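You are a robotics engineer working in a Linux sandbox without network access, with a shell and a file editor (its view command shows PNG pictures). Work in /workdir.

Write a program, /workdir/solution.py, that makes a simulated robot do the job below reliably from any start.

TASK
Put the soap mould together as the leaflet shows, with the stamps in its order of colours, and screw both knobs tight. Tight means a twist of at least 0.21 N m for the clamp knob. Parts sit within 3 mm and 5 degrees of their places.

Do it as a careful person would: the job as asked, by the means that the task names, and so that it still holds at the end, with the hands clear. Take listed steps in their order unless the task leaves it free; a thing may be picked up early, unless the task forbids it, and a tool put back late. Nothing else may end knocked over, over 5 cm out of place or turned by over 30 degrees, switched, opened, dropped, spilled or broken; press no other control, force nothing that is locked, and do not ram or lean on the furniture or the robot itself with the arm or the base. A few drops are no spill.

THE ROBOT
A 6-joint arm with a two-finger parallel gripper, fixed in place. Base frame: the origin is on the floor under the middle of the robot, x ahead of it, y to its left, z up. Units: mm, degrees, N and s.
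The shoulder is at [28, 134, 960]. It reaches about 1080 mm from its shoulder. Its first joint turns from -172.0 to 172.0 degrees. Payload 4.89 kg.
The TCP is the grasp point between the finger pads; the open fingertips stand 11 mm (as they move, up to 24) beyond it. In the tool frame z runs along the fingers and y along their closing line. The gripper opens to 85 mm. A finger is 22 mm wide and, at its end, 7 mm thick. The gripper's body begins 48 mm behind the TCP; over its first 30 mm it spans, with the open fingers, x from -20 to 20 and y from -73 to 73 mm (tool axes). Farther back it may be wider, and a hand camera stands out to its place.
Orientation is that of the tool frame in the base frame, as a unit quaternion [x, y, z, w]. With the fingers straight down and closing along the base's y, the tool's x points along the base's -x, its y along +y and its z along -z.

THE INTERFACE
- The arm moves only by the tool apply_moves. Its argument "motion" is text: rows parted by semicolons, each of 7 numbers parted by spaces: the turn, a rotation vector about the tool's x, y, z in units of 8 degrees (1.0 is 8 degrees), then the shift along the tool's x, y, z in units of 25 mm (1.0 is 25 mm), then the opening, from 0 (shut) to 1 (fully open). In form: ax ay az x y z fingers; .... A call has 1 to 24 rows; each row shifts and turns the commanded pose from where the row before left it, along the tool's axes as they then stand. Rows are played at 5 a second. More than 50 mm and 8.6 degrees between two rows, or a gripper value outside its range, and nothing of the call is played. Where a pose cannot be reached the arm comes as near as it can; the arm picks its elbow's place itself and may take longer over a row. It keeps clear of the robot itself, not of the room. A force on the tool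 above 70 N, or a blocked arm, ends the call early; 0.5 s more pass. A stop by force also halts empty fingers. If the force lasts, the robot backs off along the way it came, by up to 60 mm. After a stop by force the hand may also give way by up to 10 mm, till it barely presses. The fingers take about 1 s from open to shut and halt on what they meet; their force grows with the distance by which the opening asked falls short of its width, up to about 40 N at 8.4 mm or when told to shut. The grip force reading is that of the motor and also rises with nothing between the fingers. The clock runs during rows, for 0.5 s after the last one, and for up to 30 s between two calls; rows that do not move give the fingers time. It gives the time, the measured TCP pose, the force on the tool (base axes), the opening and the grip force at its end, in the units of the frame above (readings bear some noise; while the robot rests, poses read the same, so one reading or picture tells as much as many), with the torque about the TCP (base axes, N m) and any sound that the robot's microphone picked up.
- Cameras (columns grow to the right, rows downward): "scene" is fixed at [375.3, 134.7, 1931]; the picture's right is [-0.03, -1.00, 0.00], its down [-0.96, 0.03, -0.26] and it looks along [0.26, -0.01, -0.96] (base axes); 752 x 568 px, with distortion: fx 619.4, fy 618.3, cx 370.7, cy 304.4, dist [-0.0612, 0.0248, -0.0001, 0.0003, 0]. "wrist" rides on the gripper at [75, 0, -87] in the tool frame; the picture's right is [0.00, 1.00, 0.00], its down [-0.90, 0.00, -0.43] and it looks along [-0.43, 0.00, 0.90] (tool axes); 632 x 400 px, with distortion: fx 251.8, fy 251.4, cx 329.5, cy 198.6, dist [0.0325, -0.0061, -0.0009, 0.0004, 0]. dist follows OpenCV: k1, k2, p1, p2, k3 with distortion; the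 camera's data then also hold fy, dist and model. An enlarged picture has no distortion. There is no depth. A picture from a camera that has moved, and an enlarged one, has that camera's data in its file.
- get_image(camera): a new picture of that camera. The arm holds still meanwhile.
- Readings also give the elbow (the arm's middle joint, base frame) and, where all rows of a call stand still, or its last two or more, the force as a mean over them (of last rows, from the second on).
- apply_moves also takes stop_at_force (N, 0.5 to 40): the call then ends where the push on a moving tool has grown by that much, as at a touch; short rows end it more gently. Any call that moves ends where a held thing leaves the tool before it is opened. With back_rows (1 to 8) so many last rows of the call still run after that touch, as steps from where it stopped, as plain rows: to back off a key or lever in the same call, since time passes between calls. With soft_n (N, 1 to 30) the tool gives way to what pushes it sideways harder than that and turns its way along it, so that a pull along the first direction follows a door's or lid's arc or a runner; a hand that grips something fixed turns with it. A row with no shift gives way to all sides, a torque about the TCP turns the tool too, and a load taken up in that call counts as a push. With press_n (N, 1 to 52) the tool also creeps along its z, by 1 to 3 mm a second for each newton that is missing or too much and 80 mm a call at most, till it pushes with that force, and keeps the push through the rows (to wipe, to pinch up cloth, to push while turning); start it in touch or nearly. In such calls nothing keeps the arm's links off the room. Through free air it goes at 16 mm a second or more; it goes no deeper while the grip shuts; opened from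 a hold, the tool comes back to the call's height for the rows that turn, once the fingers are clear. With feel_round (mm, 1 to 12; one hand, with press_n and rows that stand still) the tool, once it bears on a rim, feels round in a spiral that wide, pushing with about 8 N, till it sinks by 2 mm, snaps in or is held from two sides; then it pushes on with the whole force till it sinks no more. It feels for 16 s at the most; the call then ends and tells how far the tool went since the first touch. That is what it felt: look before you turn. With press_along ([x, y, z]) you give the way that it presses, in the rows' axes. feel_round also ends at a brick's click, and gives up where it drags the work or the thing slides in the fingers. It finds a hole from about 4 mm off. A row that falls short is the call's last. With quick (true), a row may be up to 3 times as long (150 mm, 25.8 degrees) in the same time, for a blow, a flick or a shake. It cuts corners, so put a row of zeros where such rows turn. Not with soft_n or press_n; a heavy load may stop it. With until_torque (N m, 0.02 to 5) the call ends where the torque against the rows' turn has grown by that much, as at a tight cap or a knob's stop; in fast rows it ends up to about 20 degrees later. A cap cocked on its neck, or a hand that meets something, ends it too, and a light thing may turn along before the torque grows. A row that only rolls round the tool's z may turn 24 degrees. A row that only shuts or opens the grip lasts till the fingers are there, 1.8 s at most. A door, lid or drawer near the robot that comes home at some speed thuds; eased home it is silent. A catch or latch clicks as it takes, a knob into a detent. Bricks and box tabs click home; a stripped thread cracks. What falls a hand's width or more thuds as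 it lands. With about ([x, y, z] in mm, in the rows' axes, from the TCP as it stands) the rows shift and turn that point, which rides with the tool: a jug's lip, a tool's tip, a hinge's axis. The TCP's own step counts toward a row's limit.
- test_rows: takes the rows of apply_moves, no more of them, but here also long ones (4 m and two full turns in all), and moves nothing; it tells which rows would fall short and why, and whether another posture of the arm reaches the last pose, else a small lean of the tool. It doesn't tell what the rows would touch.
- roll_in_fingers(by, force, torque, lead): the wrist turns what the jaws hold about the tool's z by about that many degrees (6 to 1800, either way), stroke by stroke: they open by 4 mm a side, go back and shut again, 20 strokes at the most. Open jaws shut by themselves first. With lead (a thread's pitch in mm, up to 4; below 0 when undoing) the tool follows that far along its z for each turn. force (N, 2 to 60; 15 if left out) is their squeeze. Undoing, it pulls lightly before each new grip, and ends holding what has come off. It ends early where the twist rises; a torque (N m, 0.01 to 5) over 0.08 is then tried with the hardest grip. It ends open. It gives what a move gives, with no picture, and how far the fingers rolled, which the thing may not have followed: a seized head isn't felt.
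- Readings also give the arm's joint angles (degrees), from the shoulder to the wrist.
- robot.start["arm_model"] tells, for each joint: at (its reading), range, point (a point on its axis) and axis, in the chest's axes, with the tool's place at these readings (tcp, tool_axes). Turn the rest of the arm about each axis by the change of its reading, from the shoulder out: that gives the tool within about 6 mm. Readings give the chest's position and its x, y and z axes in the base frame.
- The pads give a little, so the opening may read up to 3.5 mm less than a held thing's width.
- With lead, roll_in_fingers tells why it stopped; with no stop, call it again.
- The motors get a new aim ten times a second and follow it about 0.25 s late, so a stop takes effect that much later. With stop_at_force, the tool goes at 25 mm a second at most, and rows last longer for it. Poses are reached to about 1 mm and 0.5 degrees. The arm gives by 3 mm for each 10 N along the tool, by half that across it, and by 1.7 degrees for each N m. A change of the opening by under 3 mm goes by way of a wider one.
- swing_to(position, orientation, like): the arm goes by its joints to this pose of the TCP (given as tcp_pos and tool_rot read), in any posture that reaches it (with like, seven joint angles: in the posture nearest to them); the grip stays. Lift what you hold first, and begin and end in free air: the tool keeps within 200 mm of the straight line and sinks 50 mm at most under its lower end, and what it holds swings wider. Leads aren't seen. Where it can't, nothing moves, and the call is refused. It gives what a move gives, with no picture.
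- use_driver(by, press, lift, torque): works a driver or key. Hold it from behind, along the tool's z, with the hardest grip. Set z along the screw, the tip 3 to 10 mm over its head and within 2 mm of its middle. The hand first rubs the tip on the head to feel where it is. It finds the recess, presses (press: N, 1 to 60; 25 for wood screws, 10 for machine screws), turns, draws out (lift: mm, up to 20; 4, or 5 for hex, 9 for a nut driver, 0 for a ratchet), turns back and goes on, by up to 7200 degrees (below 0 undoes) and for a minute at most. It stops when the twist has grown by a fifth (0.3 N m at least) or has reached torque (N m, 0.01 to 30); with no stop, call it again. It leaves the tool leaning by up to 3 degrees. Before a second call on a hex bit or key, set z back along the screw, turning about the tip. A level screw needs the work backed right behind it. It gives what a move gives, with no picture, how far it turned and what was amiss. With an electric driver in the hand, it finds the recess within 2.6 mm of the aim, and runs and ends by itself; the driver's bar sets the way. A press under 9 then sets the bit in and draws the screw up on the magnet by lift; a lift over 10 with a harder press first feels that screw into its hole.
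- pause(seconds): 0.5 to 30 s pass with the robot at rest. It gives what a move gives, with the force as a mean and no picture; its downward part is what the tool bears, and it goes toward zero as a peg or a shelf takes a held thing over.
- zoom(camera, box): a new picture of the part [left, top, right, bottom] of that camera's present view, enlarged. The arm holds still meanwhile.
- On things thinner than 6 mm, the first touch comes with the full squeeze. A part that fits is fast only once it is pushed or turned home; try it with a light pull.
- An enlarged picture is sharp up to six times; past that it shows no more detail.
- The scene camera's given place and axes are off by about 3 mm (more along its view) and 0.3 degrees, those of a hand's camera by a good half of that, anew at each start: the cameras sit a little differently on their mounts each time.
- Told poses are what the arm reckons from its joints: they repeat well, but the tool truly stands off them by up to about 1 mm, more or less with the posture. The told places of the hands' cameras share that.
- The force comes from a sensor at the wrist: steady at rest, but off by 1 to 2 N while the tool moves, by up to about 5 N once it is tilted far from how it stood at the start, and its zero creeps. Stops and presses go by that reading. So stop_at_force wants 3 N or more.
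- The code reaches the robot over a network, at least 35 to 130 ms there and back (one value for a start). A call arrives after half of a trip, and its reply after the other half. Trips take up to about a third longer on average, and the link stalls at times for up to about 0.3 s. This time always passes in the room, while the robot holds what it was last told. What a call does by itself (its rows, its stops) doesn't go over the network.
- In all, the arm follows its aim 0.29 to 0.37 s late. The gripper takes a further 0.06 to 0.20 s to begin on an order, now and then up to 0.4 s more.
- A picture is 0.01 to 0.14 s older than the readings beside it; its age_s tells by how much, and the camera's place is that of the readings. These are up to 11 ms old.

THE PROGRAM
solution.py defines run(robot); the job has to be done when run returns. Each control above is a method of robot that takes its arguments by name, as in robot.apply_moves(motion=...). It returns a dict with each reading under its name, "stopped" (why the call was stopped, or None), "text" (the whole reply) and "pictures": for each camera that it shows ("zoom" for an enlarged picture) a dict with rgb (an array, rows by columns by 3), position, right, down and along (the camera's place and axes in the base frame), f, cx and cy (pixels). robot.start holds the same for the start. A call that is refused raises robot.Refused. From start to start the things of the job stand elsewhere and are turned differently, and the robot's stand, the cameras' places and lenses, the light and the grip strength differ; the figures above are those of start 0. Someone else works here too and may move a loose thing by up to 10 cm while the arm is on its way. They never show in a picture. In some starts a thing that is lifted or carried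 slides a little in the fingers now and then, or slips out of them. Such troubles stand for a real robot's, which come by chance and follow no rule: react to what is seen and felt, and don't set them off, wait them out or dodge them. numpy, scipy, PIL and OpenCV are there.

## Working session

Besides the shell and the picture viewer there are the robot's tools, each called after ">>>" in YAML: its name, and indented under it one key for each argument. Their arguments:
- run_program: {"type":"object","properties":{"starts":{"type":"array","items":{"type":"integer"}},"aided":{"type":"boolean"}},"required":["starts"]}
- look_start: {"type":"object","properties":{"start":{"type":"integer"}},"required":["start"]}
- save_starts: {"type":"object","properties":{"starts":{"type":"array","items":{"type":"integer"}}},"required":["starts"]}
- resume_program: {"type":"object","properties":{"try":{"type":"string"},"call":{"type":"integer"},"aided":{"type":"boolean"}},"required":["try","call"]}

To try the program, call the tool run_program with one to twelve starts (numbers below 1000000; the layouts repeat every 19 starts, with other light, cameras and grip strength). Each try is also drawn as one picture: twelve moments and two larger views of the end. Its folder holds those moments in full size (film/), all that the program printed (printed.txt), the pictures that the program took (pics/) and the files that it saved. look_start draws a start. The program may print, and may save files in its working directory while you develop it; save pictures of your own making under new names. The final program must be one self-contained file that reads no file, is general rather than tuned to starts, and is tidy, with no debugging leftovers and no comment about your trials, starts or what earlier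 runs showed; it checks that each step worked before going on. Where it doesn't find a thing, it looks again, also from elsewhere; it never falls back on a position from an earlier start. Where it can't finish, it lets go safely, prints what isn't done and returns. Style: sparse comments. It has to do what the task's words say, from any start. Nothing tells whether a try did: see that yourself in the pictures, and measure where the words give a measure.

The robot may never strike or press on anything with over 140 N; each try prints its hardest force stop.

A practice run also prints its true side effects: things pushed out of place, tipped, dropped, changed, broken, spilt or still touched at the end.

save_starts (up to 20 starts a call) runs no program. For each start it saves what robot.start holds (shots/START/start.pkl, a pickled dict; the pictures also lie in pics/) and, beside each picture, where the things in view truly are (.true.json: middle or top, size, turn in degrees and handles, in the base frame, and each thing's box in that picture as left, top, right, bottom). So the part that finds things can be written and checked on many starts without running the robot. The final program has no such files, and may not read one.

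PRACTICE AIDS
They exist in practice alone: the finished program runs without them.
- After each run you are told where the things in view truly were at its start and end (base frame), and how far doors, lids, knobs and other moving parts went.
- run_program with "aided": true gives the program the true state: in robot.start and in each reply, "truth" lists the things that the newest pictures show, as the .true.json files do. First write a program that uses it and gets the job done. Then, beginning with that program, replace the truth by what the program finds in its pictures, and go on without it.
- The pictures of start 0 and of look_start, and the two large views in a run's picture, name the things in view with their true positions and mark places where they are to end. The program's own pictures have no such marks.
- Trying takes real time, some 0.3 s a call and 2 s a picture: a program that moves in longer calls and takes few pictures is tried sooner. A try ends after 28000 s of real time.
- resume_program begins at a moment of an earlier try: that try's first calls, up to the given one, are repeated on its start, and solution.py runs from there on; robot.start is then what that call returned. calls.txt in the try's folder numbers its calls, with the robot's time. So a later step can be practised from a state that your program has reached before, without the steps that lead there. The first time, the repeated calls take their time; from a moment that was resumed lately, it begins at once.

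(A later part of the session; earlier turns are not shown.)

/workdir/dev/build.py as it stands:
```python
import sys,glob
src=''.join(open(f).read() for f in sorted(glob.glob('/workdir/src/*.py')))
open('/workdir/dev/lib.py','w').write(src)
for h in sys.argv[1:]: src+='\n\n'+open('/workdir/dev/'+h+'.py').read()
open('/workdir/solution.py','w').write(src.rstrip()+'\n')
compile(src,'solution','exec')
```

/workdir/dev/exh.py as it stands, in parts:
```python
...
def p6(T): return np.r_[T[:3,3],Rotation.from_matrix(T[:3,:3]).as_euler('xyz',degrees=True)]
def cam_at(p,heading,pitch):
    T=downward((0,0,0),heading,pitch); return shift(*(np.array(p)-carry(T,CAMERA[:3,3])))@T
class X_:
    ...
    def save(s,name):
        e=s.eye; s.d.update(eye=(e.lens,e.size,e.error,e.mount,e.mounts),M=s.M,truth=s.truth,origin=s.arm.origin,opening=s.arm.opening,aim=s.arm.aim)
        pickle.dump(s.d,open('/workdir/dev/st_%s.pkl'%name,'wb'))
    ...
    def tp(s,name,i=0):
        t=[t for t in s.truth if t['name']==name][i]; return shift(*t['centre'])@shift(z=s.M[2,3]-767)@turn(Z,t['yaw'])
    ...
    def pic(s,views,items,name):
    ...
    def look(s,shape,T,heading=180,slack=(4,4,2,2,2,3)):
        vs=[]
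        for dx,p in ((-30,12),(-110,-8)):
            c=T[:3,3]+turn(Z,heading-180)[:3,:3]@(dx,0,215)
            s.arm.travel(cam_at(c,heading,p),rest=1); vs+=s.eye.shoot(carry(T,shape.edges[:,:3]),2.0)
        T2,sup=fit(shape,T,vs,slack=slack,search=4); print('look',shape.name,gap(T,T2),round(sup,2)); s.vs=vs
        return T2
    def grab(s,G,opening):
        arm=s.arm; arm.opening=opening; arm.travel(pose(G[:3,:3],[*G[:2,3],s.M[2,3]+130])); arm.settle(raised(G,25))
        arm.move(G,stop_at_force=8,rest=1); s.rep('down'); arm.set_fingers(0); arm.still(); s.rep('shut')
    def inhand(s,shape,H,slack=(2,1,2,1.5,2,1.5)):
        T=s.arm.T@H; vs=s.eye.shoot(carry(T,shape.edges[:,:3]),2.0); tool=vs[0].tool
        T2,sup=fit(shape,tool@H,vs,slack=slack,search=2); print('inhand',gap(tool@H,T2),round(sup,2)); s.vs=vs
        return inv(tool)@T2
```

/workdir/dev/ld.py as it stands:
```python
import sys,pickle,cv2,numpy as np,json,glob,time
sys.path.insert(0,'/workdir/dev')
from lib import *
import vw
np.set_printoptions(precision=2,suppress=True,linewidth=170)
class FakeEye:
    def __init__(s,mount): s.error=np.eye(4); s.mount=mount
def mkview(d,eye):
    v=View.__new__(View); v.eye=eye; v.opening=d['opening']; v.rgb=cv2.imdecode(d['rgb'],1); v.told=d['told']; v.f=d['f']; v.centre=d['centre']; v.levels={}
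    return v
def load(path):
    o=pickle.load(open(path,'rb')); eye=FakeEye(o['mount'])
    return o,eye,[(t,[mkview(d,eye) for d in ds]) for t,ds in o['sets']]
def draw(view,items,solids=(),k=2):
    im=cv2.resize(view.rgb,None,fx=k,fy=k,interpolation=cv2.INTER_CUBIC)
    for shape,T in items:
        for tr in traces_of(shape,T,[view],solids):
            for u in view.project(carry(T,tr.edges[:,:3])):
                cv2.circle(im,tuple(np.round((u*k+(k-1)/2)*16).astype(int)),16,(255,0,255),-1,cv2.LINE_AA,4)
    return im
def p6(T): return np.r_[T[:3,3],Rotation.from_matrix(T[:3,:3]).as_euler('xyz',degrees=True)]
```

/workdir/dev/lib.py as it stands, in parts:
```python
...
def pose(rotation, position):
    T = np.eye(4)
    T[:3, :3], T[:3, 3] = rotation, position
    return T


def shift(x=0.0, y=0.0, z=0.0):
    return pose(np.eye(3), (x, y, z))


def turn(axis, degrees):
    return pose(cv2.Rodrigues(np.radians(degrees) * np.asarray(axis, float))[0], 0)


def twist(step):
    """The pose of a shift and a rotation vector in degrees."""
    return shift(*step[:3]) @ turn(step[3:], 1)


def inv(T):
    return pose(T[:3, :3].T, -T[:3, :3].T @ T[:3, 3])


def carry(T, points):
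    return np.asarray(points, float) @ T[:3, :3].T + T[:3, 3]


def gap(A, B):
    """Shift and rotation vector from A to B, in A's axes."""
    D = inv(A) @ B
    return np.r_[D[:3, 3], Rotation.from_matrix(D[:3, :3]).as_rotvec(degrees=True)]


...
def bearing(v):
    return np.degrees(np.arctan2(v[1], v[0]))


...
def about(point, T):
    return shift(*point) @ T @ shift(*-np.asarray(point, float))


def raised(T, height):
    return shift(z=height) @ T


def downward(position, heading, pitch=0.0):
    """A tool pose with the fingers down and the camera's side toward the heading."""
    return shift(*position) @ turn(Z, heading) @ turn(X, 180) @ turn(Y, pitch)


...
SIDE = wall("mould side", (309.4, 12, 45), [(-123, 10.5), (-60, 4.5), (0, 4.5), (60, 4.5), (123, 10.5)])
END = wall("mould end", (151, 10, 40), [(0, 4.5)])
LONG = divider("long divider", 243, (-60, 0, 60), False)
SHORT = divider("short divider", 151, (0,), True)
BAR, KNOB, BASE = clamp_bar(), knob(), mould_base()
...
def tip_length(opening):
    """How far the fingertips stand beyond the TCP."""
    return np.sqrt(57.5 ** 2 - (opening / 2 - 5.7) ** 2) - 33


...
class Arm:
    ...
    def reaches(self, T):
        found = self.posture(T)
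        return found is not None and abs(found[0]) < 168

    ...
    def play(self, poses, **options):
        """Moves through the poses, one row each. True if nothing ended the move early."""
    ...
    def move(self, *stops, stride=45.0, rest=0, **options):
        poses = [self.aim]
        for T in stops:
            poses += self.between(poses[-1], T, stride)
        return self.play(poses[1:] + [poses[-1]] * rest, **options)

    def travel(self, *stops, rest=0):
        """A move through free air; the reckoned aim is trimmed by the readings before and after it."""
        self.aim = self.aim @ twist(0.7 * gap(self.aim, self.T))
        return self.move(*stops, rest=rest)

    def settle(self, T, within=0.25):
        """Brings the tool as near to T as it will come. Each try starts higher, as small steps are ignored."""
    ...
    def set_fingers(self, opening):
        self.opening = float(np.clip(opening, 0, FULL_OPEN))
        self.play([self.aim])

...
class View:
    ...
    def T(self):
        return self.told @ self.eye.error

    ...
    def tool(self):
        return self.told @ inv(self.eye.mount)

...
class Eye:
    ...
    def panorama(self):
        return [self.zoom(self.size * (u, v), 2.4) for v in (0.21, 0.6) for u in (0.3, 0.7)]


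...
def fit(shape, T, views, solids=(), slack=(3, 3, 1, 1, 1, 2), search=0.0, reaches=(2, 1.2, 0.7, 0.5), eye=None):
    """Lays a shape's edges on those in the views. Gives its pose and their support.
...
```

>>> resume_program:
  try: "010_start0"
  call: 66

```text
start 0: the program ran to its end; ended at 299 s after 92 calls; force stops 0; side effects: mould side1 is still touched; picture: runs/011_start0/film.png
truly, at the start (base frame, mm): mould side middle [689.0, 108.0, 771.0], turned 89.0 degrees; mould end middle [726.0, 628.0, 765.0], turned 55.0 degrees; clamp bar middle [815.0, -225.0, 759.0], turned -90.0 degrees; mould side middle [615.0, 125.0, 771.0], turned -90.0 degrees; mould end middle [853.0, 543.0, 769.0], turned 94.0 degrees; clamp bar middle [900.0, -338.0, 751.0], turned 134.0 degrees; long divider middle [755.0, 427.0, 769.0], turned 0.0 degrees; short divider middle [755.0, 466.0, 769.0], turned 0.0 degrees; short divider middle [755.0, 505.0, 769.0], turned 0.0 degrees; short divider middle [755.0, 544.0, 769.0], turned 0.0 degrees; flower stamp middle [801.0, -147.0, 755.0], turned 61.0 degrees; star stamp middle [651.0, -426.0, 746.0], turned -119.0 degrees; ring stamp middle [579.0, -259.0, 755.0], turned -43.0 degrees; pearl stamp middle [1020.0, -183.0, 746.0], turned -11.0 degrees; ring stamp middle [601.0, -173.0, 755.0], turned 128.0 degrees; pearl stamp middle [720.0, -399.0, 746.0], turned -21.0 degrees
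truly, at the end (base frame, mm): mould side middle [689.0, 108.0, 771.0], turned 89.0 degrees; mould end middle [726.0, 628.0, 765.0], turned 55.0 degrees; clamp bar middle [815.0, -225.0, 759.0], turned -90.0 degrees; mould side middle [738.0, 125.0, 805.0], turned -90.0 degrees; mould end middle [853.0, 543.0, 769.0], turned 94.0 degrees; clamp bar middle [900.0, -339.0, 751.0], turned 134.0 degrees; long divider middle [755.0, 427.0, 769.0], turned 0.0 degrees; short divider middle [755.0, 466.0, 769.0], turned 0.0 degrees; short divider middle [755.0, 505.0, 769.0], turned 0.0 degrees; short divider middle [755.0, 544.0, 769.0], turned 0.0 degrees; flower stamp middle [852.0, 215.0, 773.0], turned 60.0 degrees; star stamp middle [651.0, -426.0, 746.0], turned -119.0 degrees; ring stamp middle [579.0, -259.0, 755.0], turned -43.0 degrees; pearl stamp middle [1020.0, -183.0, 746.0], turned -11.0 degrees; ring stamp middle [601.0, -173.0, 755.0], turned 128.0 degrees; pearl stamp middle [720.0, -399.0, 746.0], turned -21.0 degrees
.02, 0.17, 0.01]
(1, 1.2, -3.5, 0.33, 0) [ 0.77 -0.31 -4.46] [-3.16  0.23  0.08] [-3.08  0.56 -1.25] [0.03, 0.18, -0.02]
(1, 1.2, -3.5, 0, 0) [ 0.56 -0.31 -4.65] [-0.4   0.23  0.09] [-2.38  0.43 -1.35] [0.07, 0.17, 0.01]
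(1, 1, -4, -0.1, 0) [ 0.64 -0.35 -4.47] [0.32 0.15 0.01] [-3.29  0.91  0.31] [0.02, 0.29, 0.0]
(0, 0, -5, 0, 0) [ 0.56 -0.19 -4.46] [-0.   -0.01  0.09] [-2.51 -1.16  2.04] [-0.02, 0.26, 0.0]
(0, 0, -7, 0, 0) [ 0.56 -0.16 -4.45] [ 0.16 -0.01  0.09] [-1.05 -1.65  4.23] [0.0, 0.19, 0.02]
(0, 0, -7, 0, 0) [ 0.56 -0.16 -4.45] [ 0.16 -0.01  0.09] [-0.95 -1.61  4.23] [-0.04, 0.18, 0.02]
(0, 0, -7, 0, 0) [ 0.56 -0.16 -4.45] [ 0.16 -0.01  0.09] [-0.9  -1.49  4.22] [0.01, 0.22, 0.01]
[ 0.56 -0.46  0.5   0.16 -0.01  0.09]
tip [ 0.27 -0.46 -0.64 -0.29  0.19  0.25] -> [ 1.17 -0.2   0.61  0.08  0.23  0.09] [-1.15  0.51  5.64] 8.9 5.9 
feel [ 0.27 -0.46 -0.64 -0.29  0.19  0.25] -> [ 0.47 -0.67  0.21 -0.08  0.23  0.9 ] [-0.91  0.26  6.72] 32.0 19.8 None
wig [ 0.27 -0.46 -0.64 -0.29  0.19  0.25] -> [ 0.27 -0.92  0.52 -0.49  0.47  0.09] [-3.28 -0.19  6.97] 8.4 6.3 
tip [ 0.21  0.46  0.06  0.26  0.19 -0.3 ] -> [ 0.46 -0.46  0.5   0.16 -0.01 -0.24] [-2.44  0.91  4.45] 7.8 5.9 
feel [ 0.21  0.46  0.06  0.26  0.19 -0.3 ] -> [ 0.45 -0.2   0.41 -0.73 -0.25 -0.73] [-0.84  0.68  7.01] 31.3 19.2 None
wig [ 0.21  0.46  0.06  0.26  0.19 -0.3 ] -> [ 0.29 -0.05  5.3   0.49  0.15 -0.23] [-5.32 -0.16 15.33] 9.4 6.3 
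tip [ 0.71 -0.93  0.32 -0.19  0.22  0.02] -> [ 1.19 -1.03  0.41  0.    0.15 -0.07] [-0.33  0.06  3.49] 7.8 5.9 
feel [ 0.71 -0.93  0.32 -0.19  0.22  0.02] -> [ 1.29 -0.94  0.22 -0.57  0.4  -0.48] [0.03 0.89 7.01] 34.2 19.4 None
wig [ 0.71 -0.93  0.32 -0.19  0.22  0.02] -> [ 1.09 -1.38  0.11 -0.4  -0.09 -0.08] [-0.94  1.2   3.62] 9.7 6.3 
tip [-0.4  -0.15 -0.66 -0.23  0.1   0.09] -> [ 0.86 -0.07  0.1   0.16 -0.01  0.25] [-1.53 -2.8   6.1 ] 8.7 5.9 
feel [-0.4  -0.15 -0.66 -0.23  0.1   0.09] -> [ 1.46 -0.35  0.02 -0.81 -0.01  0.33] [-0.41  0.31  7.08] 31.9 19.4 None
wig [-0.4  -0.15 -0.66 -0.23  0.1   0.09] -> [ 0.55 -0.68  0.01 -0.41 -0.25 -0.08] [-0.14 -0.72  4.6 ] 9.3 6.3 
tip [ 0.23 -0.23  0.7   0.29  0.11  0.09] -> [ 0.59  0.13  0.    0.4  -0.09  0.09] [-0.01 -0.45  1.67] 7.9 5.9 
feel [ 0.23 -0.23  0.7   0.29  0.11  0.09] -> [ 0.7  -0.68 -0.    0.4  -0.1   0.74] [-0.5   0.    6.59] 32.7 19.7 None
wig [ 0.23 -0.23  0.7   0.29  0.11  0.09] -> [ 0.2  -0.73  0.01  0.    0.15  0.09] [-0.17 -0.76  2.82] 9.1 6.3 
inhand [ 0.   -0.13  0.93 -0.11 -0.2   0.03] 0.97
```

```bash
cd /workdir; head -18 runs/011_start0/printed.txt | cut -c1-300
```

```text
dict_keys(['stopped', 'text', '2.01 times; it has an f, cx and cy of its own', 'pictures']) 2.01 times; it has an f, cx and cy of its own
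(-1.8, -1.8, 6, 1, 1) [-2.23 -1.66  5.12] [-7.87  1.21  0.16] [-0.13 -0.02 -0.88] [0.0, -0.02, 0.01]
(-1.8, -1.8, 1, 1, 1) [-2.23 -1.35  0.52] [-7.87  1.21  0.16] [-0.37 -0.25 -0.64] [0.08, -0.09, 0.0]
(-1.8, -1.8, -1.5, 1, 1) [-2.13 -1.64 -1.88] [-7.87  1.21  0.16] [-0.01  0.02 -0.75] [0.0, -0.02, 0.0]
(-1.8, -1.8, -2, 1, 1) [-2.13 -1.65 -2.37] [-7.86  1.21  0.07] [-0.07 -0.14 -0.77] [0.0, 0.0, -0.01]
(0, -1.8, -2, 1, 1) [-0.13 -1.44 -2.78] [-7.87  1.21  0.16] [-0.21  0.   -0.75] [-0.01, -0.03, 0.01]
(1, -1.8, -2, 1, 1) [ 0.6  -1.63 -2.5 ] [-7.95  1.29  0.16] [-0.48  0.96 -0.83] [0.02, -0.08, 0.0]
(1, -1.8, -2, 1, 0.5) [ 0.71 -1.75 -2.58] [-7.94  0.81  0.07] [-0.26  1.26 -0.63] [0.07, -0.02, -0.01]
(1, -1.8, -2.5, 1, 0) [ 0.4  -1.75 -3.3 ] [-7.95  0.32  0.15] [-0.48  1.84  0.01] [-0.02, -0.04, 0.0]
(1, -1.8, -3, 1, 0) [ 0.4  -1.75 -3.4 ] [-7.95  0.32  0.15] [-0.35  1.78  0.1 ] [-0.04, -0.06, 0.02]
(1, 0, -3.5, 1, 0) [ 0.77 -1.56 -3.77] [-8.35  0.24  0.15] [-4.68  0.8   2.08] [0.01, 0.15, 0.01]
(1, 1.2, -3.5, 1, 0) [ 0.8  -0.74 -4.39] [-8.43  0.32  0.15] [-5.76  0.71  1.35] [0.02, 0.15, 0.01]
(1, 1.2, -3.5, 1, 0) [ 0.81 -1.17 -4.36] [-8.43  0.32 -0.01] [-5.94  0.8   1.35] [-0.04, 0.16, 0.01]
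(1, 1.2, -3.5, 0.66, 0) [ 0.67 -0.84 -4.55] [-5.92  0.24 -0.01] [-3.82  0.58  0.66] [0.02, 0.17, 0.01]
(1, 1.2, -3.5, 0.33, 0) [ 0.77 -0.31 -4.46] [-3.16  0.23  0.08] [-3.08  0.56 -1.25] [0.03, 0.18, -0.02]
(1, 1.2, -3.5, 0, 0) [ 0.56 -0.31 -4.65] [-0.4   0.23  0.09] [-2.38  0.43 -1.35] [0.07, 0.17, 0.01]
(1, 1, -4, -0.1, 0) [ 0.64 -0.35 -4.47] [0.32 0.15 0.01] [-3.29  0.91  0.31] [0.02, 0.29, 0.0]
(0, 0, -5, 0, 0) [ 0.56 -0.19 -4.46] [-0.   -0.01  0.09] [-2.51 -1.16  2.04] [-0.02, 0.26, 0.0]
```

```bash
cd /workdir
cat > /tmp/a.py <<'E'
from ld import *
for s in range(19):
    tr=json.load(open(glob.glob('/workdir/shots/%d/**/*scene*.true.json'%s,recursive=True)[0]))
    if isinstance(tr,dict): tr=tr.get('things',tr)
    ld=[t for t in tr if t['name']=='long divider'][0]['centre']; o=np.array([ld[0]+60,ld[1]-302,767])
    print(s,o[:2],' '.join('%s(%d,%d,%d|%d,%d)'%(t['name'].split()[1][0],*(np.array(t['centre'])-o),t['yaw'],t['tilt']) for t in tr if t['name'] in('mould side','mould end','clamp bar','clamp knob')))
E
./py /tmp/a.py
```

```text
0 [815. 125.] s(-126,-17,4|89,0) e(-89,503,-2|55,4) b(0,-350,-8|-90,0) s(-200,0,4|-90,0) e(38,418,2|94,0) b(85,-463,-16|134,1)
1 [665. 325.] s(-148,0,4|-90,0) e(-60,215,2|0,0) b(0,-350,-8|-90,0) s(-200,0,4|-90,0) e(-60,259,2|0,0) b(-22,-502,-12|-154,3)
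2 [715. 275.] s(-148,0,4|-90,0) e(16,213,2|-5,0) b(0,-350,-8|-90,0) s(-250,80,-5|89,0) e(-60,259,2|0,0) b(0,-416,-8|-90,0)
3 [765. 175.] s(-148,0,4|-90,0) e(-60,215,2|0,0) b(137,-343,-12|-77,3) s(-200,0,4|-90,0) e(-48,480,-22|176,90) b(0,-416,-8|-90,0)
4 [715. 275.] s(-148,0,4|-90,0) e(-60,215,2|0,0) b(0,-350,-8|-90,0) s(-200,0,4|-90,0) e(-60,259,2|0,0) b(-6,-483,-12|127,3)
5 [715. 175.] s(-263,45,-21|-90,90) e(-60,215,2|0,0) b(0,-350,-8|-90,0) s(-200,0,4|-90,0) e(-33,506,-22|29,90) b(0,-416,-8|-90,0)
6 [615. 325.] s(-148,0,4|-90,0) e(-60,215,2|0,0) b(119,-341,-12|-94,3) s(-200,0,4|-90,0) e(-60,259,2|0,0) b(-13,-427,-8|88,0)
7 [765. 275.] s(-148,0,4|-90,0) e(-60,215,2|0,0) b(0,-350,-8|-90,0) s(-200,0,4|-90,0) e(-60,259,2|0,0) b(-83,-509,-12|-176,3)
8 [815. 125.] s(-148,0,4|-90,0) e(-60,215,2|0,0) b(0,-350,-8|-90,0) s(-196,96,4|-85,0) e(-67,500,-2|49,5) b(0,-416,-8|-90,0)
9 [665. 325.] s(-235,39,4|88,0) e(-60,215,2|0,0) b(0,-350,-8|-90,0) s(-172,-67,4|91,0) e(-60,259,2|0,0) b(48,-422,-12|82,3)
10 [615. 125.] s(-148,0,4|-90,0) e(-60,215,2|0,0) b(0,-350,-8|-90,0) s(-200,0,4|-90,0) e(-60,259,2|0,0) b(0,-416,-8|-90,0)
11 [615. 275.] s(-229,58,4|91,0) e(-24,216,2|-180,0) b(47,-285,-8|3,0) s(-200,0,4|-90,0) e(-60,259,2|0,0) b(9,-557,-17|47,0)
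12 [665. 175.] s(-148,0,4|-90,0) e(-60,215,2|0,0) b(0,-350,-8|-90,0) s(-200,0,4|-90,0) e(-60,259,2|0,0) b(4,-428,-8|-94,0)
13 [665. 175.] s(-148,0,4|-90,0) e(-168,392,2|-97,0) b(0,-350,-8|-90,0) s(-200,0,4|-90,0) e(-60,259,2|0,0) b(1,-494,-12|-129,3)
14 [815. 225.] s(-256,-140,-5|-88,0) e(-151,65,2|95,0) b(125,-311,-12|-93,3) s(-200,0,4|-90,0) e(-101,547,-7|-87,0) b(0,-416,-8|-90,0)
15 [665. 225.] s(-148,0,4|-90,0) e(16,192,2|-1,0) b(0,-350,-8|-90,0) s(-180,-4,4|92,0) e(-60,259,2|0,0) b(0,-416,-8|-90,0)
16 [665. 275.] s(-148,0,4|-90,0) e(68,528,-7|-1,0) b(0,-350,-8|-90,0) s(-213,-196,4|-90,0) e(-60,259,2|0,0) b(-29,-443,-12|-71,3)
17 [815. 225.] s(-148,0,4|-90,0) e(-60,215,2|0,0) b(0,-350,-8|-90,0) s(-200,0,4|-90,0) e(-75,187,2|179,0) b(92,-449,-16|-60,0)
18 [765. 175.] s(-148,0,4|-90,0) e(-60,215,2|0,0) b(137,-309,-12|106,3) s(-200,0,4|-90,0) e(-60,259,2|0,0) b(-70,-488,-12|25,3)
```

```bash
cd /workdir; cat > dev/exi.py <<'E'
import time
def tip_in(x,goal,H,size,mouth,roll=8,pitch=1.0,a=(1.8,1.8),rep=False,sx=1,sy=1):
    arm=x.arm; at=goal@shift(z=mouth); corner=np.array([sx*size[0]/2,sy*size[1]/2,-size[2]/2])
    def P(dx,dy,dz,r,p): return at@shift(sx*dx,sy*dy,dz)@about(corner,turn(Y,sx*p)@turn(X,-sy*r))@inv(H)
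    A,B=a
    arm.travel(P(-A,-B,12,roll,pitch)); 
    seq=[(-A,-B,6,1,1),(-A,-B,1,1,1),(-A,-B,-2,1,1),(-A,-B,-2.5,1,1),(0,-B,-2.5,1,1),(1,-B,-2.5,1,1),(1,-B,-2.5,1,.5),(1,-B,-2.5,1,0),(1,-B,-3,1,0),(1,0,-3.5,1,0),(1,1.2,-3.5,1,0),(1,1.2,-3.5,1,0),(1,1.2,-3.5,.66,0),(1,1.2,-3.5,.33,0),(1,1.2,-3.5,0,0),(1,1,-4,-.1,0),(0,0,-5,0,0),(0,0,-7,0,0),(0,0,-7,0,0),(0,0,-7,0,0)]
    ps=[P(dx,dy,dz,r*roll,p*pitch) for dx,dy,dz,r,p in seq]
    if rep:
        for s,p in zip(seq,ps): arm.play([p,p,p]); print(s,gap(at,arm.T@H@shift(*corner))[:3]-corner,gap(at,arm.T@H)[3:],arm.force)
    else: arm.play(ps)
def fetch(x,sh,T,heading,off,depth,opening):
    arm=x.arm; T=x.look(sh,T); d=T[:3,0] if T[:3,0]@turn(Z,heading)[:3,0]>0 else -T[:3,0]
    G=downward(T[:3,3]+off*d+(0,0,sh.size[2]/2-depth+tip_length(sh.size[1])),bearing(d)); x.grab(G,opening); H=inv(arm.T)@T
    arm.move(raised(G,30),stride=10); arm.travel(raised(G,150),rest=1); return x.inhand(sh,H)
def leave(x,opening):
    arm=x.arm; arm.aim=arm.T; arm.set_fingers(opening); arm.move(raised(arm.T,40),stride=15); arm.travel(raised(arm.T,110))
def trials(x,goal,H,sh,mouth,n,**kw):
    arm=x.arm; rng=np.random.default_rng(1); G=goal@inv(H); arm.travel(raised(G,mouth+70))
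    for k in range(n+1):
        e=rng.uniform(-1,1,6)*(1,1,.7,.3,.3,.3)*(k<n); g=goal@twist(e)
        tip_in(x,g,H,sh.size,mouth,**kw); r=gap(goal@shift(z=mouth),arm.T@H); print(sh.name,e,'->',r,arm.force)
        if k<n: arm.move(raised(arm.T,3),raised(arm.T,12)); 
    if mouth>10:
        G=raised(pose(G[:3,:3],arm.T[:3,3]),-r[2]-mouth); arm.move(raised(G,-3),stride=4,stop_at_force=10,rest=2); print(' down',gap(goal,arm.T@H),arm.force,arm.reply['stopped'])
E
cat > dev/e3.py <<'E'
def run(robot):
    x=X_(robot); arm=x.arm; M=x.M
    for i,(gx,yaw,h) in enumerate(((78,90,90),(-78,-90,270))):
        H=fetch(x,SIDE,x.tp('mould side',i),270,0,18,28)
        goal=M@shift(gx,0,17.5)@turn(Z,yaw); print(p6(goal@inv(H)),arm.reaches(goal@inv(H)))
        trials(x,goal,H,SIDE,5,0); leave(x,24)
    x.save('sides'); print('CALL sides',arm.reply['clock'])
    for i,(gy,yaw,h) in enumerate(((123,180,360),(-123,0,180))):
        H=fetch(x,END,x.tp('mould end',i),h,-27,16,24)
        goal=M@shift(0,gy,20)@turn(Z,yaw); print(p6(goal@inv(H)),arm.reaches(goal@inv(H)))
        trials(x,goal,H,END,40,3,pitch=2,a=(1.5,1.8)); leave(x,20)
    x.save('ends'); print('CALL ends',arm.reply['clock'])
    H=fetch(x,LONG,x.tp('long divider'),180,-28,16,18)
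    goal=M@shift(0,0,20)@turn(Z,90); print(p6(goal@inv(H)),arm.reaches(goal@inv(H)))
    trials(x,goal,H,LONG,40,4,roll=10,pitch=1.3,a=(1.5,1.6)); leave(x,14)
    x.save('long'); print('CALL long',arm.reply['clock'])
    for i in range(3):
        H=fetch(x,SHORT,x.tp('short divider',i),180,-30,16,18)
        goal=M@shift(0,60-60*i,20); 
        trials(x,goal,H,SHORT,40,2,roll=10,pitch=2,a=(1.5,1.6)); 
        if gap(goal,arm.T@H)[2]>3:
            G=arm.T; arm.play([shift(r*np.cos(a),r*np.sin(a),-2.5)@G for r,a in zip(np.linspace(.8,1.8,12),np.arange(12)*np.pi/3)]+[raised(G,-2.5)]*2); print(' wig',gap(goal,arm.T@H),arm.force)
            arm.move(raised(G,-gap(goal,G@H)[2]-3),stride=4,stop_at_force=10,rest=2); print(' down',gap(goal,arm.T@H),arm.force,arm.reply['stopped'])
        leave(x,14)
    x.save('shorts'); print('CALL shorts',arm.reply['clock'])
E
python dev/build.py exh exi e3
```

```text
(no output)
```

>>> run_program:
  starts: [10]
  aided: true

```text
start 10: the program ran to its end; ended at 422 s after 257 calls; force stops 0; side effects: none; picture: runs/012_start10/film.png
truly, at the start (base frame, mm): mould side middle [467.0, 125.0, 771.0], turned -90.0 degrees; mould end middle [555.0, 340.0, 769.0], turned 0.0 degrees; clamp bar middle [615.0, -225.0, 759.0], turned -90.0 degrees; mould side middle [415.0, 125.0, 771.0], turned -90.0 degrees; mould end middle [555.0, 384.0, 769.0], turned 0.0 degrees; clamp bar middle [615.0, -291.0, 759.0], turned -90.0 degrees; long divider middle [555.0, 427.0, 769.0], turned 0.0 degrees; short divider middle [555.0, 466.0, 769.0], turned 0.0 degrees; short divider middle [555.0, 505.0, 769.0], turned 0.0 degrees; short divider middle [555.0, 544.0, 769.0], turned 0.0 degrees; flower stamp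 middle [362.0, -140.0, 751.0], turned -2.0 degrees; star stamp middle [364.0, 99.0, 752.0], turned 98.0 degrees; ring stamp middle [363.0, -211.0, 751.0], turned -37.0 degrees; pearl stamp middle [685.0, -130.0, 755.0], turned 75.0 degrees; ring stamp middle [749.0, -227.0, 751.0], turned 45.0 degrees; pearl stamp middle [483.0, -203.0, 755.0], turned -27.0 degrees
truly, at the end (base frame, mm): mould side middle [693.0, 126.0, 784.0], turned 90.0 degrees; mould end middle [615.0, 249.0, 787.0], turned -180.0 degrees; clamp bar middle [615.0, -225.0, 759.0], turned -90.0 degrees; mould side middle [536.0, 126.0, 784.0], turned -90.0 degrees; mould end middle [615.0, 3.0, 787.0], turned 0.0 degrees; clamp bar middle [615.0, -291.0, 759.0], turned -90.0 degrees; long divider middle [615.0, 126.0, 787.0], turned 90.0 degrees; short divider middle [615.0, 186.0, 787.0], turned 0.0 degrees; short divider middle [615.0, 126.0, 787.0], turned 0.0 degrees; short divider middle [615.0, 66.0, 787.0], turned 0.0 degrees; flower stamp middle [362.0, -140.0, 751.0], turned -2.0 degrees; star stamp middle [364.0, 99.0, 752.0], turned 98.0 degrees; ring stamp middle [363.0, -211.0, 751.0], turned -37.0 degrees; pearl stamp middle [685.0, -130.0, 755.0], turned 75.0 degrees; ring stamp middle [750.0, -227.0, 751.0], turned 45.0 degrees; pearl stamp middle [483.0, -203.0, 755.0], turned -27.0 degrees
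e tool got
CALL long 272.3
look short divider [-1.96  0.1   1.12 -0.27  0.46 -0.15] 0.97
down tcp [-32.23 340.99  31.16] lag [-1.04 -0.18  0.03 -0.23 -0.23 -0.08] F [0.9 0.4 0.7] Mo [-0.05, 0.12, 0.01] w 18.0 0.1 None []
shut tcp [-32.23 341.09  31.26] lag [-1.04 -0.28  0.13 -0.23 -0.23 -0.08] F [0.55 0.3  0.4 ] Mo [-0.04, 0.05, 0.01] w 4.0 22.1 None []
inhand [ 0.02  0.38  0.2  -0.3  -0.02 -0.21] 1.0
short divider [ 0.02  0.9  -0.5   0.27 -0.11 -0.05] -> [ 0.15  0.99 -7.6   0.23  0.03 -0.1 ] [-0.47  0.    0.23]
short divider [ 0.66 -0.18  0.07 -0.28  0.15  0.02] -> [ 0.75 -0.14 -7.2  -0.23  0.03 -0.1 ] [ 0.1   1.02 -0.14]
short divider [-0.  0. -0. -0. -0. -0.] -> [ 0.5   0.28 -6.46  0.   -0.09 -0.1 ] [-0.15  1.25 -0.3 ]
 down [-0.25  0.21  1.29 -0.11  0.03 -0.1 ] [0.3 0.5 0.8] stopped in row 10: the force on the tool changed by as much as was asked; the commanded pose now lies on the row's line, as far along as the tool got
look short divider [-1.38  0.17 -0.15 -0.28 -0.45 -0.09] 1.0
down tcp [-30.33 380.3   30.27] lag [ 0.38 -0.37 -0.08  0.11 -0.23  0.21] F [ 0.6 -0.1  0.4] Mo [0.03, 0.08, 0.02] w 18.0 0.0 None []
shut tcp [-30.33 380.2   30.27] lag [ 0.38 -0.27 -0.08  0.11 -0.23  0.21] F [ 0.16 -0.28  0.16] Mo [0.04, 0.03, 0.03] w 4.0 21.6 None []
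inhand [0.38 0.48 0.66 0.17 0.63 0.11] 1.0
short divider [ 0.02  0.9  -0.5   0.27 -0.11 -0.05] -> [ 0.08  1.1  -7.77  0.11 -0.34  0.04] [ 0.67  0.61 -0.01]
short divider [ 0.66 -0.18  0.07 -0.28  0.15  0.02] -> [ 0.27  0.69 -6.55 -0.12 -0.11  0.04] [ 0.5   1.1  -0.13]
short divider [-0.  0. -0. -0. -0. -0.] -> [ 0.31  0.1  -6.69  0.23  0.    0.15] [ 0.72  0.48 -0.49]
 down [0.76 0.24 0.47 0.11 0.11 0.15] [-1.48  0.32  7.79] None
look short divider [-1.45  0.28  0.07  0.1  -0.22 -0.13] 0.97
down tcp [-30.72 418.5   30.16] lag [ 0.15  0.51 -0.28 -0.11  0.   -0.33] F [ 0.3  0.9 -0.4] Mo [-0.13, 0.04, 0.02] w 18.0 0.0 None []
shut tcp [-30.72 418.5   30.26] lag [ 0.15  0.51 -0.18 -0.11  0.11 -0.33] F [ 0.05  0.69 -0.17] Mo [-0.13, 0.02, 0.02] w 4.0 22.1 None []
inhand [ 0.41 -0.23  0.58 -0.61  0.43 -0.45] 1.0
short divider [ 0.02  0.9  -0.5   0.27 -0.11 -0.05] -> [-0.32  0.62 -8.4   0.41 -0.08  0.03] [0.56 0.93 0.18]
short divider [ 0.66 -0.18  0.07 -0.28  0.15  0.02] -> [ 0.32  0.1  -6.84 -0.05  0.03  0.03] [-0.07  1.8   0.01]
short divider [-0.  0. -0. -0. -0. -0.] -> [ 0.37  0.47 -6.7   0.3  -0.09  0.03] [-0.03  0.73 -0.43]
 down [ 0.58  0.67  0.8   0.3  -0.09  0.03] [-1.49  1.03  7.06] None
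CALL shorts 421.8
```

```bash
cd /workdir; grep -v -E '^(down|shut)' runs/012_start10/printed.txt | head -60 | cut -c1-200
```

```text
M [613.31 125.13 766.11   0.     0.18  -0.14] 0.9334864393012874
look mould side [-0.37 -1.49  0.65  0.02  0.11 -0.11] 0.96
inhand [ 1.52 -0.07  0.54  0.59 -0.24 -0.15] 0.94
[691.11 123.36 811.77 179.66   0.21  89.96] True
mould side [ 0.  0. -0.  0. -0. -0.] -> [ 0.66 -0.58 -3.97  0.02 -0.05  0.04] [0.75 1.61 5.64]
look mould side [-0.18 -1.48  0.73 -0.01  0.06 -0.13] 0.97
inhand [ 0.98 -0.25  0.37  0.38 -0.17 -0.21] 0.93
[535.67 126.57 811.85 178.79   0.12 -89.96] True
mould side [ 0.  0. -0.  0. -0. -0.] -> [ 0.96  1.19 -4.74  0.32 -0.2   0.12] [ 1.3  -2.34  3.07]
CALL sides 85.3
look mould end [-1.48  0.56  0.4   0.68  0.24 -0.12] 1.0
inhand [ 2.4  -0.1  -0.19  0.85 -0.44 -0.12] 1.0
[644.08 247.68 814.71 178.24   0.59 179.96] True
mould end [ 0.02  0.9  -0.5   0.27 -0.11 -0.05] -> [-0.21  0.82 -7.4   0.27 -0.02  0.02] [ 0.18 -0.64  0.09]
mould end [ 0.66 -0.18  0.07 -0.28  0.15  0.02] -> [ 0.7   0.5  -7.   -0.19 -0.02  0.03] [ 0.23 -0.21 -0.53]
mould end [-0.34  0.58 -0.28 -0.03 -0.22 -0.06] -> [-0.73  0.9  -6.91  0.16 -0.36 -0.08] [ 0.1  -0.25  0.04]
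mould end [-0. -0.  0. -0. -0.  0.] -> [-0.34  0.45 -6.34 -0.07 -0.13  0.03] [ 0.15 -0.47 -0.35]
 down [-0.61  0.71  0.3   0.04 -0.02  0.03] [-2.32  1.44  7.01] stopped in row 12: the force on the tool changed by as much as was asked; the commanded pose now lies on the row's line, as far along as
look mould end [-1.67  0.43  0.55  0.41  0.24 -0.12] 1.0
inhand [ 0.5   0.46 -0.1   0.01  0.1   0.2 ] 0.99
[ 639.87    1.75  814.72 -179.47    0.27 -179.98] True
mould end [ 0.02  0.9  -0.5   0.27 -0.11 -0.05] -> [-0.66  0.07 -7.21  0.41 -0.41 -0.01] [ 0.47  0.69 -0.31]
mould end [ 0.66 -0.18  0.07 -0.28  0.15  0.02] -> [ 0.52 -0.17 -6.91 -0.27 -0.19 -0.02] [-0.15  1.47 -0.11]
mould end [-0.34  0.58 -0.28 -0.03 -0.22 -0.06] -> [-0.11  1.11 -7.26  0.3  -0.53 -0.01] [-0.12 -0.14 -0.66]
mould end [-0. -0.  0. -0. -0.  0.] -> [-0.08  0.37 -7.    0.41 -0.18 -0.01] [ 0.14  0.18 -0.28]
 down [ 0.33  0.47 -0.1   0.41 -0.18 -0.01] [-0.95 -0.04  7.22] None
CALL ends 207.2
look long divider [-1.66  0.52  1.06 -0.29  0.34 -0.16] 0.76
inhand [ 0.73 -0.06 -0.15 -0.32 -0.1  -0.  ] 0.97
[613.82 152.85 814.31 179.43   0.02 -89.98] True
long divider [ 0.02  0.9  -0.5   0.27 -0.11 -0.05] -> [-0.23  0.16 -7.62  0.24  0.18 -0.02] [-0.11 -0.62 -0.26]
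long divider [ 0.66 -0.18  0.07 -0.28  0.15  0.02] -> [ 0.77 -0.38 -6.93 -0.16  0.58  0.06] [ 0.2  -0.27 -0.33]
long divider [-0.34  0.58 -0.28 -0.03 -0.22 -0.06] -> [ 0.01 -0.1  -7.56 -0.08 -0.31 -0.02] [ 0.02  0.25 -0.46]
long divider [-0.59 -0.48  0.35 -0.13 -0.01  0.29] -> [-0.31 -1.02 -6.64 -0.32 -0.07  0.38] [-0.19 -0.09 -0.31]
long divider [ 0.  0.  0. -0. -0.  0.] -> [ 0.71 -0.22 -7.06 -0.16  0.1   0.14] [ 0.27  0.46 -0.58]
 down [ 0.79 -0.52  0.76 -0.16 -0.07  0.14] [-2.2  -3.65  8.96] stopped in row 12: the force on the tool changed by as much as was asked; the commanded pose now lies on the row's line, as far along as
CALL long 272.3
look short divider [-1.96  0.1   1.12 -0.27  0.46 -0.15] 0.97
inhand [ 0.02  0.38  0.2  -0.3  -0.02 -0.21] 1.0
short divider [ 0.02  0.9  -0.5   0.27 -0.11 -0.05] -> [ 0.15  0.99 -7.6   0.23  0.03 -0.1 ] [-0.47  0.    0.23]
short divider [ 0.66 -0.18  0.07 -0.28  0.15  0.02] -> [ 0.75 -0.14 -7.2  -0.23  0.03 -0.1 ] [ 0.1   1.02 -0.14]
short divider [-0.  0. -0. -0. -0. -0.] -> [ 0.5   0.28 -6.46  0.   -0.09 -0.1 ] [-0.15  1.25 -0.3 ]
 down [-0.25  0.21  1.29 -0.11  0.03 -0.1 ] [0.3 0.5 0.8] stopped in row 10: the force on the tool changed by as much as was asked; the commanded pose now lies on the row's line, as far along as the t
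look short divider [-1.38  0.17 -0.15 -0.28 -0.45 -0.09] 1.0
inhand [0.38 0.48 0.66 0.17 0.63 0.11] 1.0
short divider [ 0.02  0.9  -0.5   0.27 -0.11 -0.05] -> [ 0.08  1.1  -7.77  0.11 -0.34  0.04] [ 0.67  0.61 -0.01]
short divider [ 0.66 -0.18  0.07 -0.28  0.15  0.02] -> [ 0.27  0.69 -6.55 -0.12 -0.11  0.04] [ 0.5   1.1  -0.13]
short divider [-0.  0. -0. -0. -0. -0.] -> [ 0.31  0.1  -6.69  0.23  0.    0.15] [ 0.72  0.48 -0.49]
 down [0.76 0.24 0.47 0.11 0.11 0.15] [-1.48  0.32  7.79] None
look short divider [-1.45  0.28  0.07  0.1  -0.22 -0.13] 0.97
inhand [ 0.41 -0.23  0.58 -0.61  0.43 -0.45] 1.0
short divider [ 0.02  0.9  -0.5   0.27 -0.11 -0.05] -> [-0.32  0.62 -8.4   0.41 -0.08  0.03] [0.56 0.93 0.18]
short divider [ 0.66 -0.18  0.07 -0.28  0.15  0.02] -> [ 0.32  0.1  -6.84 -0.05  0.03  0.03] [-0.07  1.8   0.01]
short divider [-0.  0. -0. -0. -0. -0.] -> [ 0.37  0.47 -6.7   0.3  -0.09  0.03] [-0.03  0.73 -0.43]
 down [ 0.58  0.67  0.8   0.3  -0.09  0.03] [-1.49  1.03  7.06] None
CALL shorts 421.8
```

```bash
cd /workdir
cat > dev/e4.py <<'E'
def run(robot):
    x=X_(robot,'shorts'); arm=x.arm; M=x.M; eye=x.eye
    for i,gy in enumerate((139,-139)):
        H=fetch(x,BAR,x.tp('clamp bar',i),270,0,9.5,52); 
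        if i==0: x.pic(x.vs,[(BAR,x.vs[0].tool@H)],'e1')
        goal=M@shift(0,gy,42.25); G=goal@inv(H)
        if abs(bearing(G[:3,0]))<90: goal=goal@turn(Z,180); G=goal@inv(H)
        print(p6(H),p6(G)); arm.travel(raised(G,100)); arm.settle(raised(G,36))
        for h in (27,22,17,10,6,3,0,-3):
            arm.move(raised(G,h),stride=3,rest=2,stop_at_force=15); print(h,gap(goal,arm.T@H),arm.force)
        leave(x,46)
    x.save('bars'); print('CALL bars',arm.reply['clock'])
    arm.travel(cam_at(carry(M,(-60,-280,330)),180,10),rest=1); vs=eye.panorama(); x.pic(vs,[],'e2')
    pickle.dump([dict(rgb=cv2.imencode('.png',v.rgb)[1],told=v.told@eye.error,f=v.f,centre=v.centre,opening=v.opening) for v in vs],open('/workdir/dev/tmp.pkl','wb'))
    print([t for t in arm.reply.get('truth',[])])
E
python dev/build.py exh exi e4
```

```text
(no output)
```

>>> resume_program:
  try: "012_start10"
  call: 257

```text
start 10: the program ran to its end; ended at 514 s after 63 calls; force stops 0; side effects: none; picture: runs/013_start10/film.png
truly, at the start (base frame, mm): mould side middle [467.0, 125.0, 771.0], turned -90.0 degrees; mould end middle [555.0, 340.0, 769.0], turned 0.0 degrees; clamp bar middle [615.0, -225.0, 759.0], turned -90.0 degrees; mould side middle [415.0, 125.0, 771.0], turned -90.0 degrees; mould end middle [555.0, 384.0, 769.0], turned 0.0 degrees; clamp bar middle [615.0, -291.0, 759.0], turned -90.0 degrees; long divider middle [555.0, 427.0, 769.0], turned 0.0 degrees; short divider middle [555.0, 466.0, 769.0], turned 0.0 degrees; short divider middle [555.0, 505.0, 769.0], turned 0.0 degrees; short divider middle [555.0, 544.0, 769.0], turned 0.0 degrees; flower stamp middle [362.0, -140.0, 751.0], turned -2.0 degrees; star stamp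 middle [364.0, 99.0, 752.0], turned 98.0 degrees; ring stamp middle [363.0, -211.0, 751.0], turned -37.0 degrees; pearl stamp middle [685.0, -130.0, 755.0], turned 75.0 degrees; ring stamp middle [749.0, -227.0, 751.0], turned 45.0 degrees; pearl stamp middle [483.0, -203.0, 755.0], turned -27.0 degrees
truly, at the end (base frame, mm): mould side middle [693.0, 126.0, 784.0], turned 90.0 degrees; mould end middle [615.0, 249.0, 787.0], turned 180.0 degrees; clamp bar middle [613.0, -225.0, 759.0], turned -90.0 degrees; mould side middle [537.0, 126.0, 784.0], turned -90.0 degrees; mould end middle [615.0, 3.0, 787.0], turned 0.0 degrees; clamp bar middle [623.0, -292.0, 759.0], turned -90.0 degrees; long divider middle [615.0, 126.0, 787.0], turned 90.0 degrees; short divider middle [615.0, 186.0, 787.0], turned 0.0 degrees; short divider middle [615.0, 126.0, 787.0], turned 0.0 degrees; short divider middle [615.0, 66.0, 787.0], turned 0.0 degrees; flower stamp middle [362.0, -140.0, 751.0], turned -2.0 degrees; star stamp middle [364.0, 99.0, 752.0], turned 98.0 degrees; pearl stamp middle [685.0, -130.0, 755.0], turned 75.0 degrees; ring stamp middle [750.0, -227.0, 751.0], turned 45.0 degrees; pearl stamp middle [483.0, -203.0, 755.0], turned -27.0 degrees; flower stamp middle [478.0, -331.0, 753.0], turned -20.0 degrees
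look clamp bar [-0.73 -1.35 -0.22 -0.79  2.64 -0.61] 0.31
down tcp [   1.45 -349.73   23.42] lag [0. 0. 0. 0. 0. 0.] F [-0.2  0.6  0.8] Mo [-0.02, -0.03, 0.03] w 51.9 0.5 stopped in row 2: the force on the tool changed by as much as was asked; the commanded pose now lies on the row's line, as far along as the tool got []
shut tcp [   2.44 -349.93   26.72] lag [-0.2   1.01  3.3  -0.32  0.16 -0.  ] F [-0.08  1.24 10.19] Mo [-0.04, 0.06, 0.02] w 0.0 15.2 None []
inhand [ 0.64  2.11 -0.16 -0.03  0.27  0.47] 0.18
[  0.02  -0.65  35.13 179.02  -3.07  -0.64] [ 615.81  265.37  843.43 -178.99   -3.24  179.17]
27 [ 0.38  0.11 26.65  0.04  0.49  0.34] [ 0.4   0.53 -0.03]
22 [ 0.24  0.11 22.16  0.04  0.38  0.34] [-0.07  0.61  0.29]
17 [ 0.22  0.11 16.76  0.03  0.38  0.46] [-0.28  0.72  0.11]
10 [ 0.15  0.01 15.55  0.04  0.49  0.46] [-3.1  -0.07 11.46]
6 [ 0.15 -0.09 15.45  0.04  0.49  0.46] [-5.58 -0.53 20.88]
3 [-0.02 -0.09 15.45  0.04  0.61  0.35] [-7.39 -1.11 27.61]
0 [-0.99 -0.5  15.45  0.04  0.72  0.35] [-9.22 -1.65 34.77]
-3 [-0.92 -0.46 15.45 -0.08  0.61  0.46] [ 0.3 -0.1  1.2]
look clamp bar [ 0.01 -1.1  -0.18 -0.45 -0.87 -1.01] 0.29
down tcp [   1.71 -416.33   23.42] lag [0. 0. 0. 0. 0. 0.] F [0.6 0.1 1.7] Mo [-0.02, 0.06, 0.01] w 51.9 0.1 stopped in row 2: the force on the tool changed by as much as was asked; the commanded pose now lies on the row's line, as far along as the tool got []
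shut tcp [   1.2  -416.53   26.82] lag [-0.21 -0.5   3.4   0.16 -0.    0.  ] F [-1.39  1.76  7.99] Mo [-0.06, 0.09, -0.02] w 0.0 14.9 None []
inhand [ 1.96  2.33  0.23 -0.07 -0.34  0.78] 0.25
[  1.56  -2.62  34.72 179.47   1.2   -0.76] [ 614.1   -10.96  843.07 -179.49    1.02  179.12]
27 [ 0.45  0.3  26.73 -0.06 -0.1  -0.14] [0.27 0.34 0.1 ]
22 [ 0.34  0.6  21.63 -0.06 -0.1  -0.14] [0.17 0.32 0.17]
17 [ 0.52  0.6  16.43 -0.06 -0.1  -0.14] [0.49 0.16 0.  ]
10 [ 0.42  0.4  15.73 -0.06 -0.1  -0.14] [-2.67  1.25 13.69]
6 [ 0.52  0.4  15.73 -0.06 -0.1  -0.14] [-0.2  0.1  1.4]
3 [ 0.52  0.4  15.73 -0.06 -0.1  -0.14] [0.1 0.1 0.8]
0 [ 0.59  0.4  15.73 -0.06 -0.22 -0.14] [0.3 0.2 1.6]
-3 [ 0.69  0.42 15.74  0.29  0.24  0.31] [-0.2  0.3  1.1]
CALL bars 511.5
[]
```

```bash
cd /workdir; head -14 runs/013_start10/printed.txt | cut -c1-200; tail -3 runs/013_start10/calls.txt
```

```text
look clamp bar [-0.73 -1.35 -0.22 -0.79  2.64 -0.61] 0.31
down tcp [   1.45 -349.73   23.42] lag [0. 0. 0. 0. 0. 0.] F [-0.2  0.6  0.8] Mo [-0.02, -0.03, 0.03] w 51.9 0.5 stopped in row 2: the force on the tool changed by as much as was asked; the commanded 
shut tcp [   2.44 -349.93   26.72] lag [-0.2   1.01  3.3  -0.32  0.16 -0.  ] F [-0.08  1.24 10.19] Mo [-0.04, 0.06, 0.02] w 0.0 15.2 None []
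inhand [ 0.64  2.11 -0.16 -0.03  0.27  0.47] 0.18
[  0.02  -0.65  35.13 179.02  -3.07  -0.64] [ 615.81  265.37  843.43 -178.99   -3.24  179.17]
27 [ 0.38  0.11 26.65  0.04  0.49  0.34] [ 0.4   0.53 -0.03]
22 [ 0.24  0.11 22.16  0.04  0.38  0.34] [-0.07  0.61  0.29]
17 [ 0.22  0.11 16.76  0.03  0.38  0.46] [-0.28  0.72  0.11]
10 [ 0.15  0.01 15.55  0.04  0.49  0.46] [-3.1  -0.07 11.46]
6 [ 0.15 -0.09 15.45  0.04  0.49  0.46] [-5.58 -0.53 20.88]
3 [-0.02 -0.09 15.45  0.04  0.61  0.35] [-7.39 -1.11 27.61]
0 [-0.99 -0.5  15.45  0.04  0.72  0.35] [-9.22 -1.65 34.77]
-3 [-0.92 -0.46 15.45 -0.08  0.61  0.46] [ 0.3 -0.1  1.2]
look clamp bar [ 0.01 -1.1  -0.18 -0.45 -0.87 -1.01] 0.29
318 513.7 s zoom
319 513.8 s zoom
320 514.0 s zoom
```

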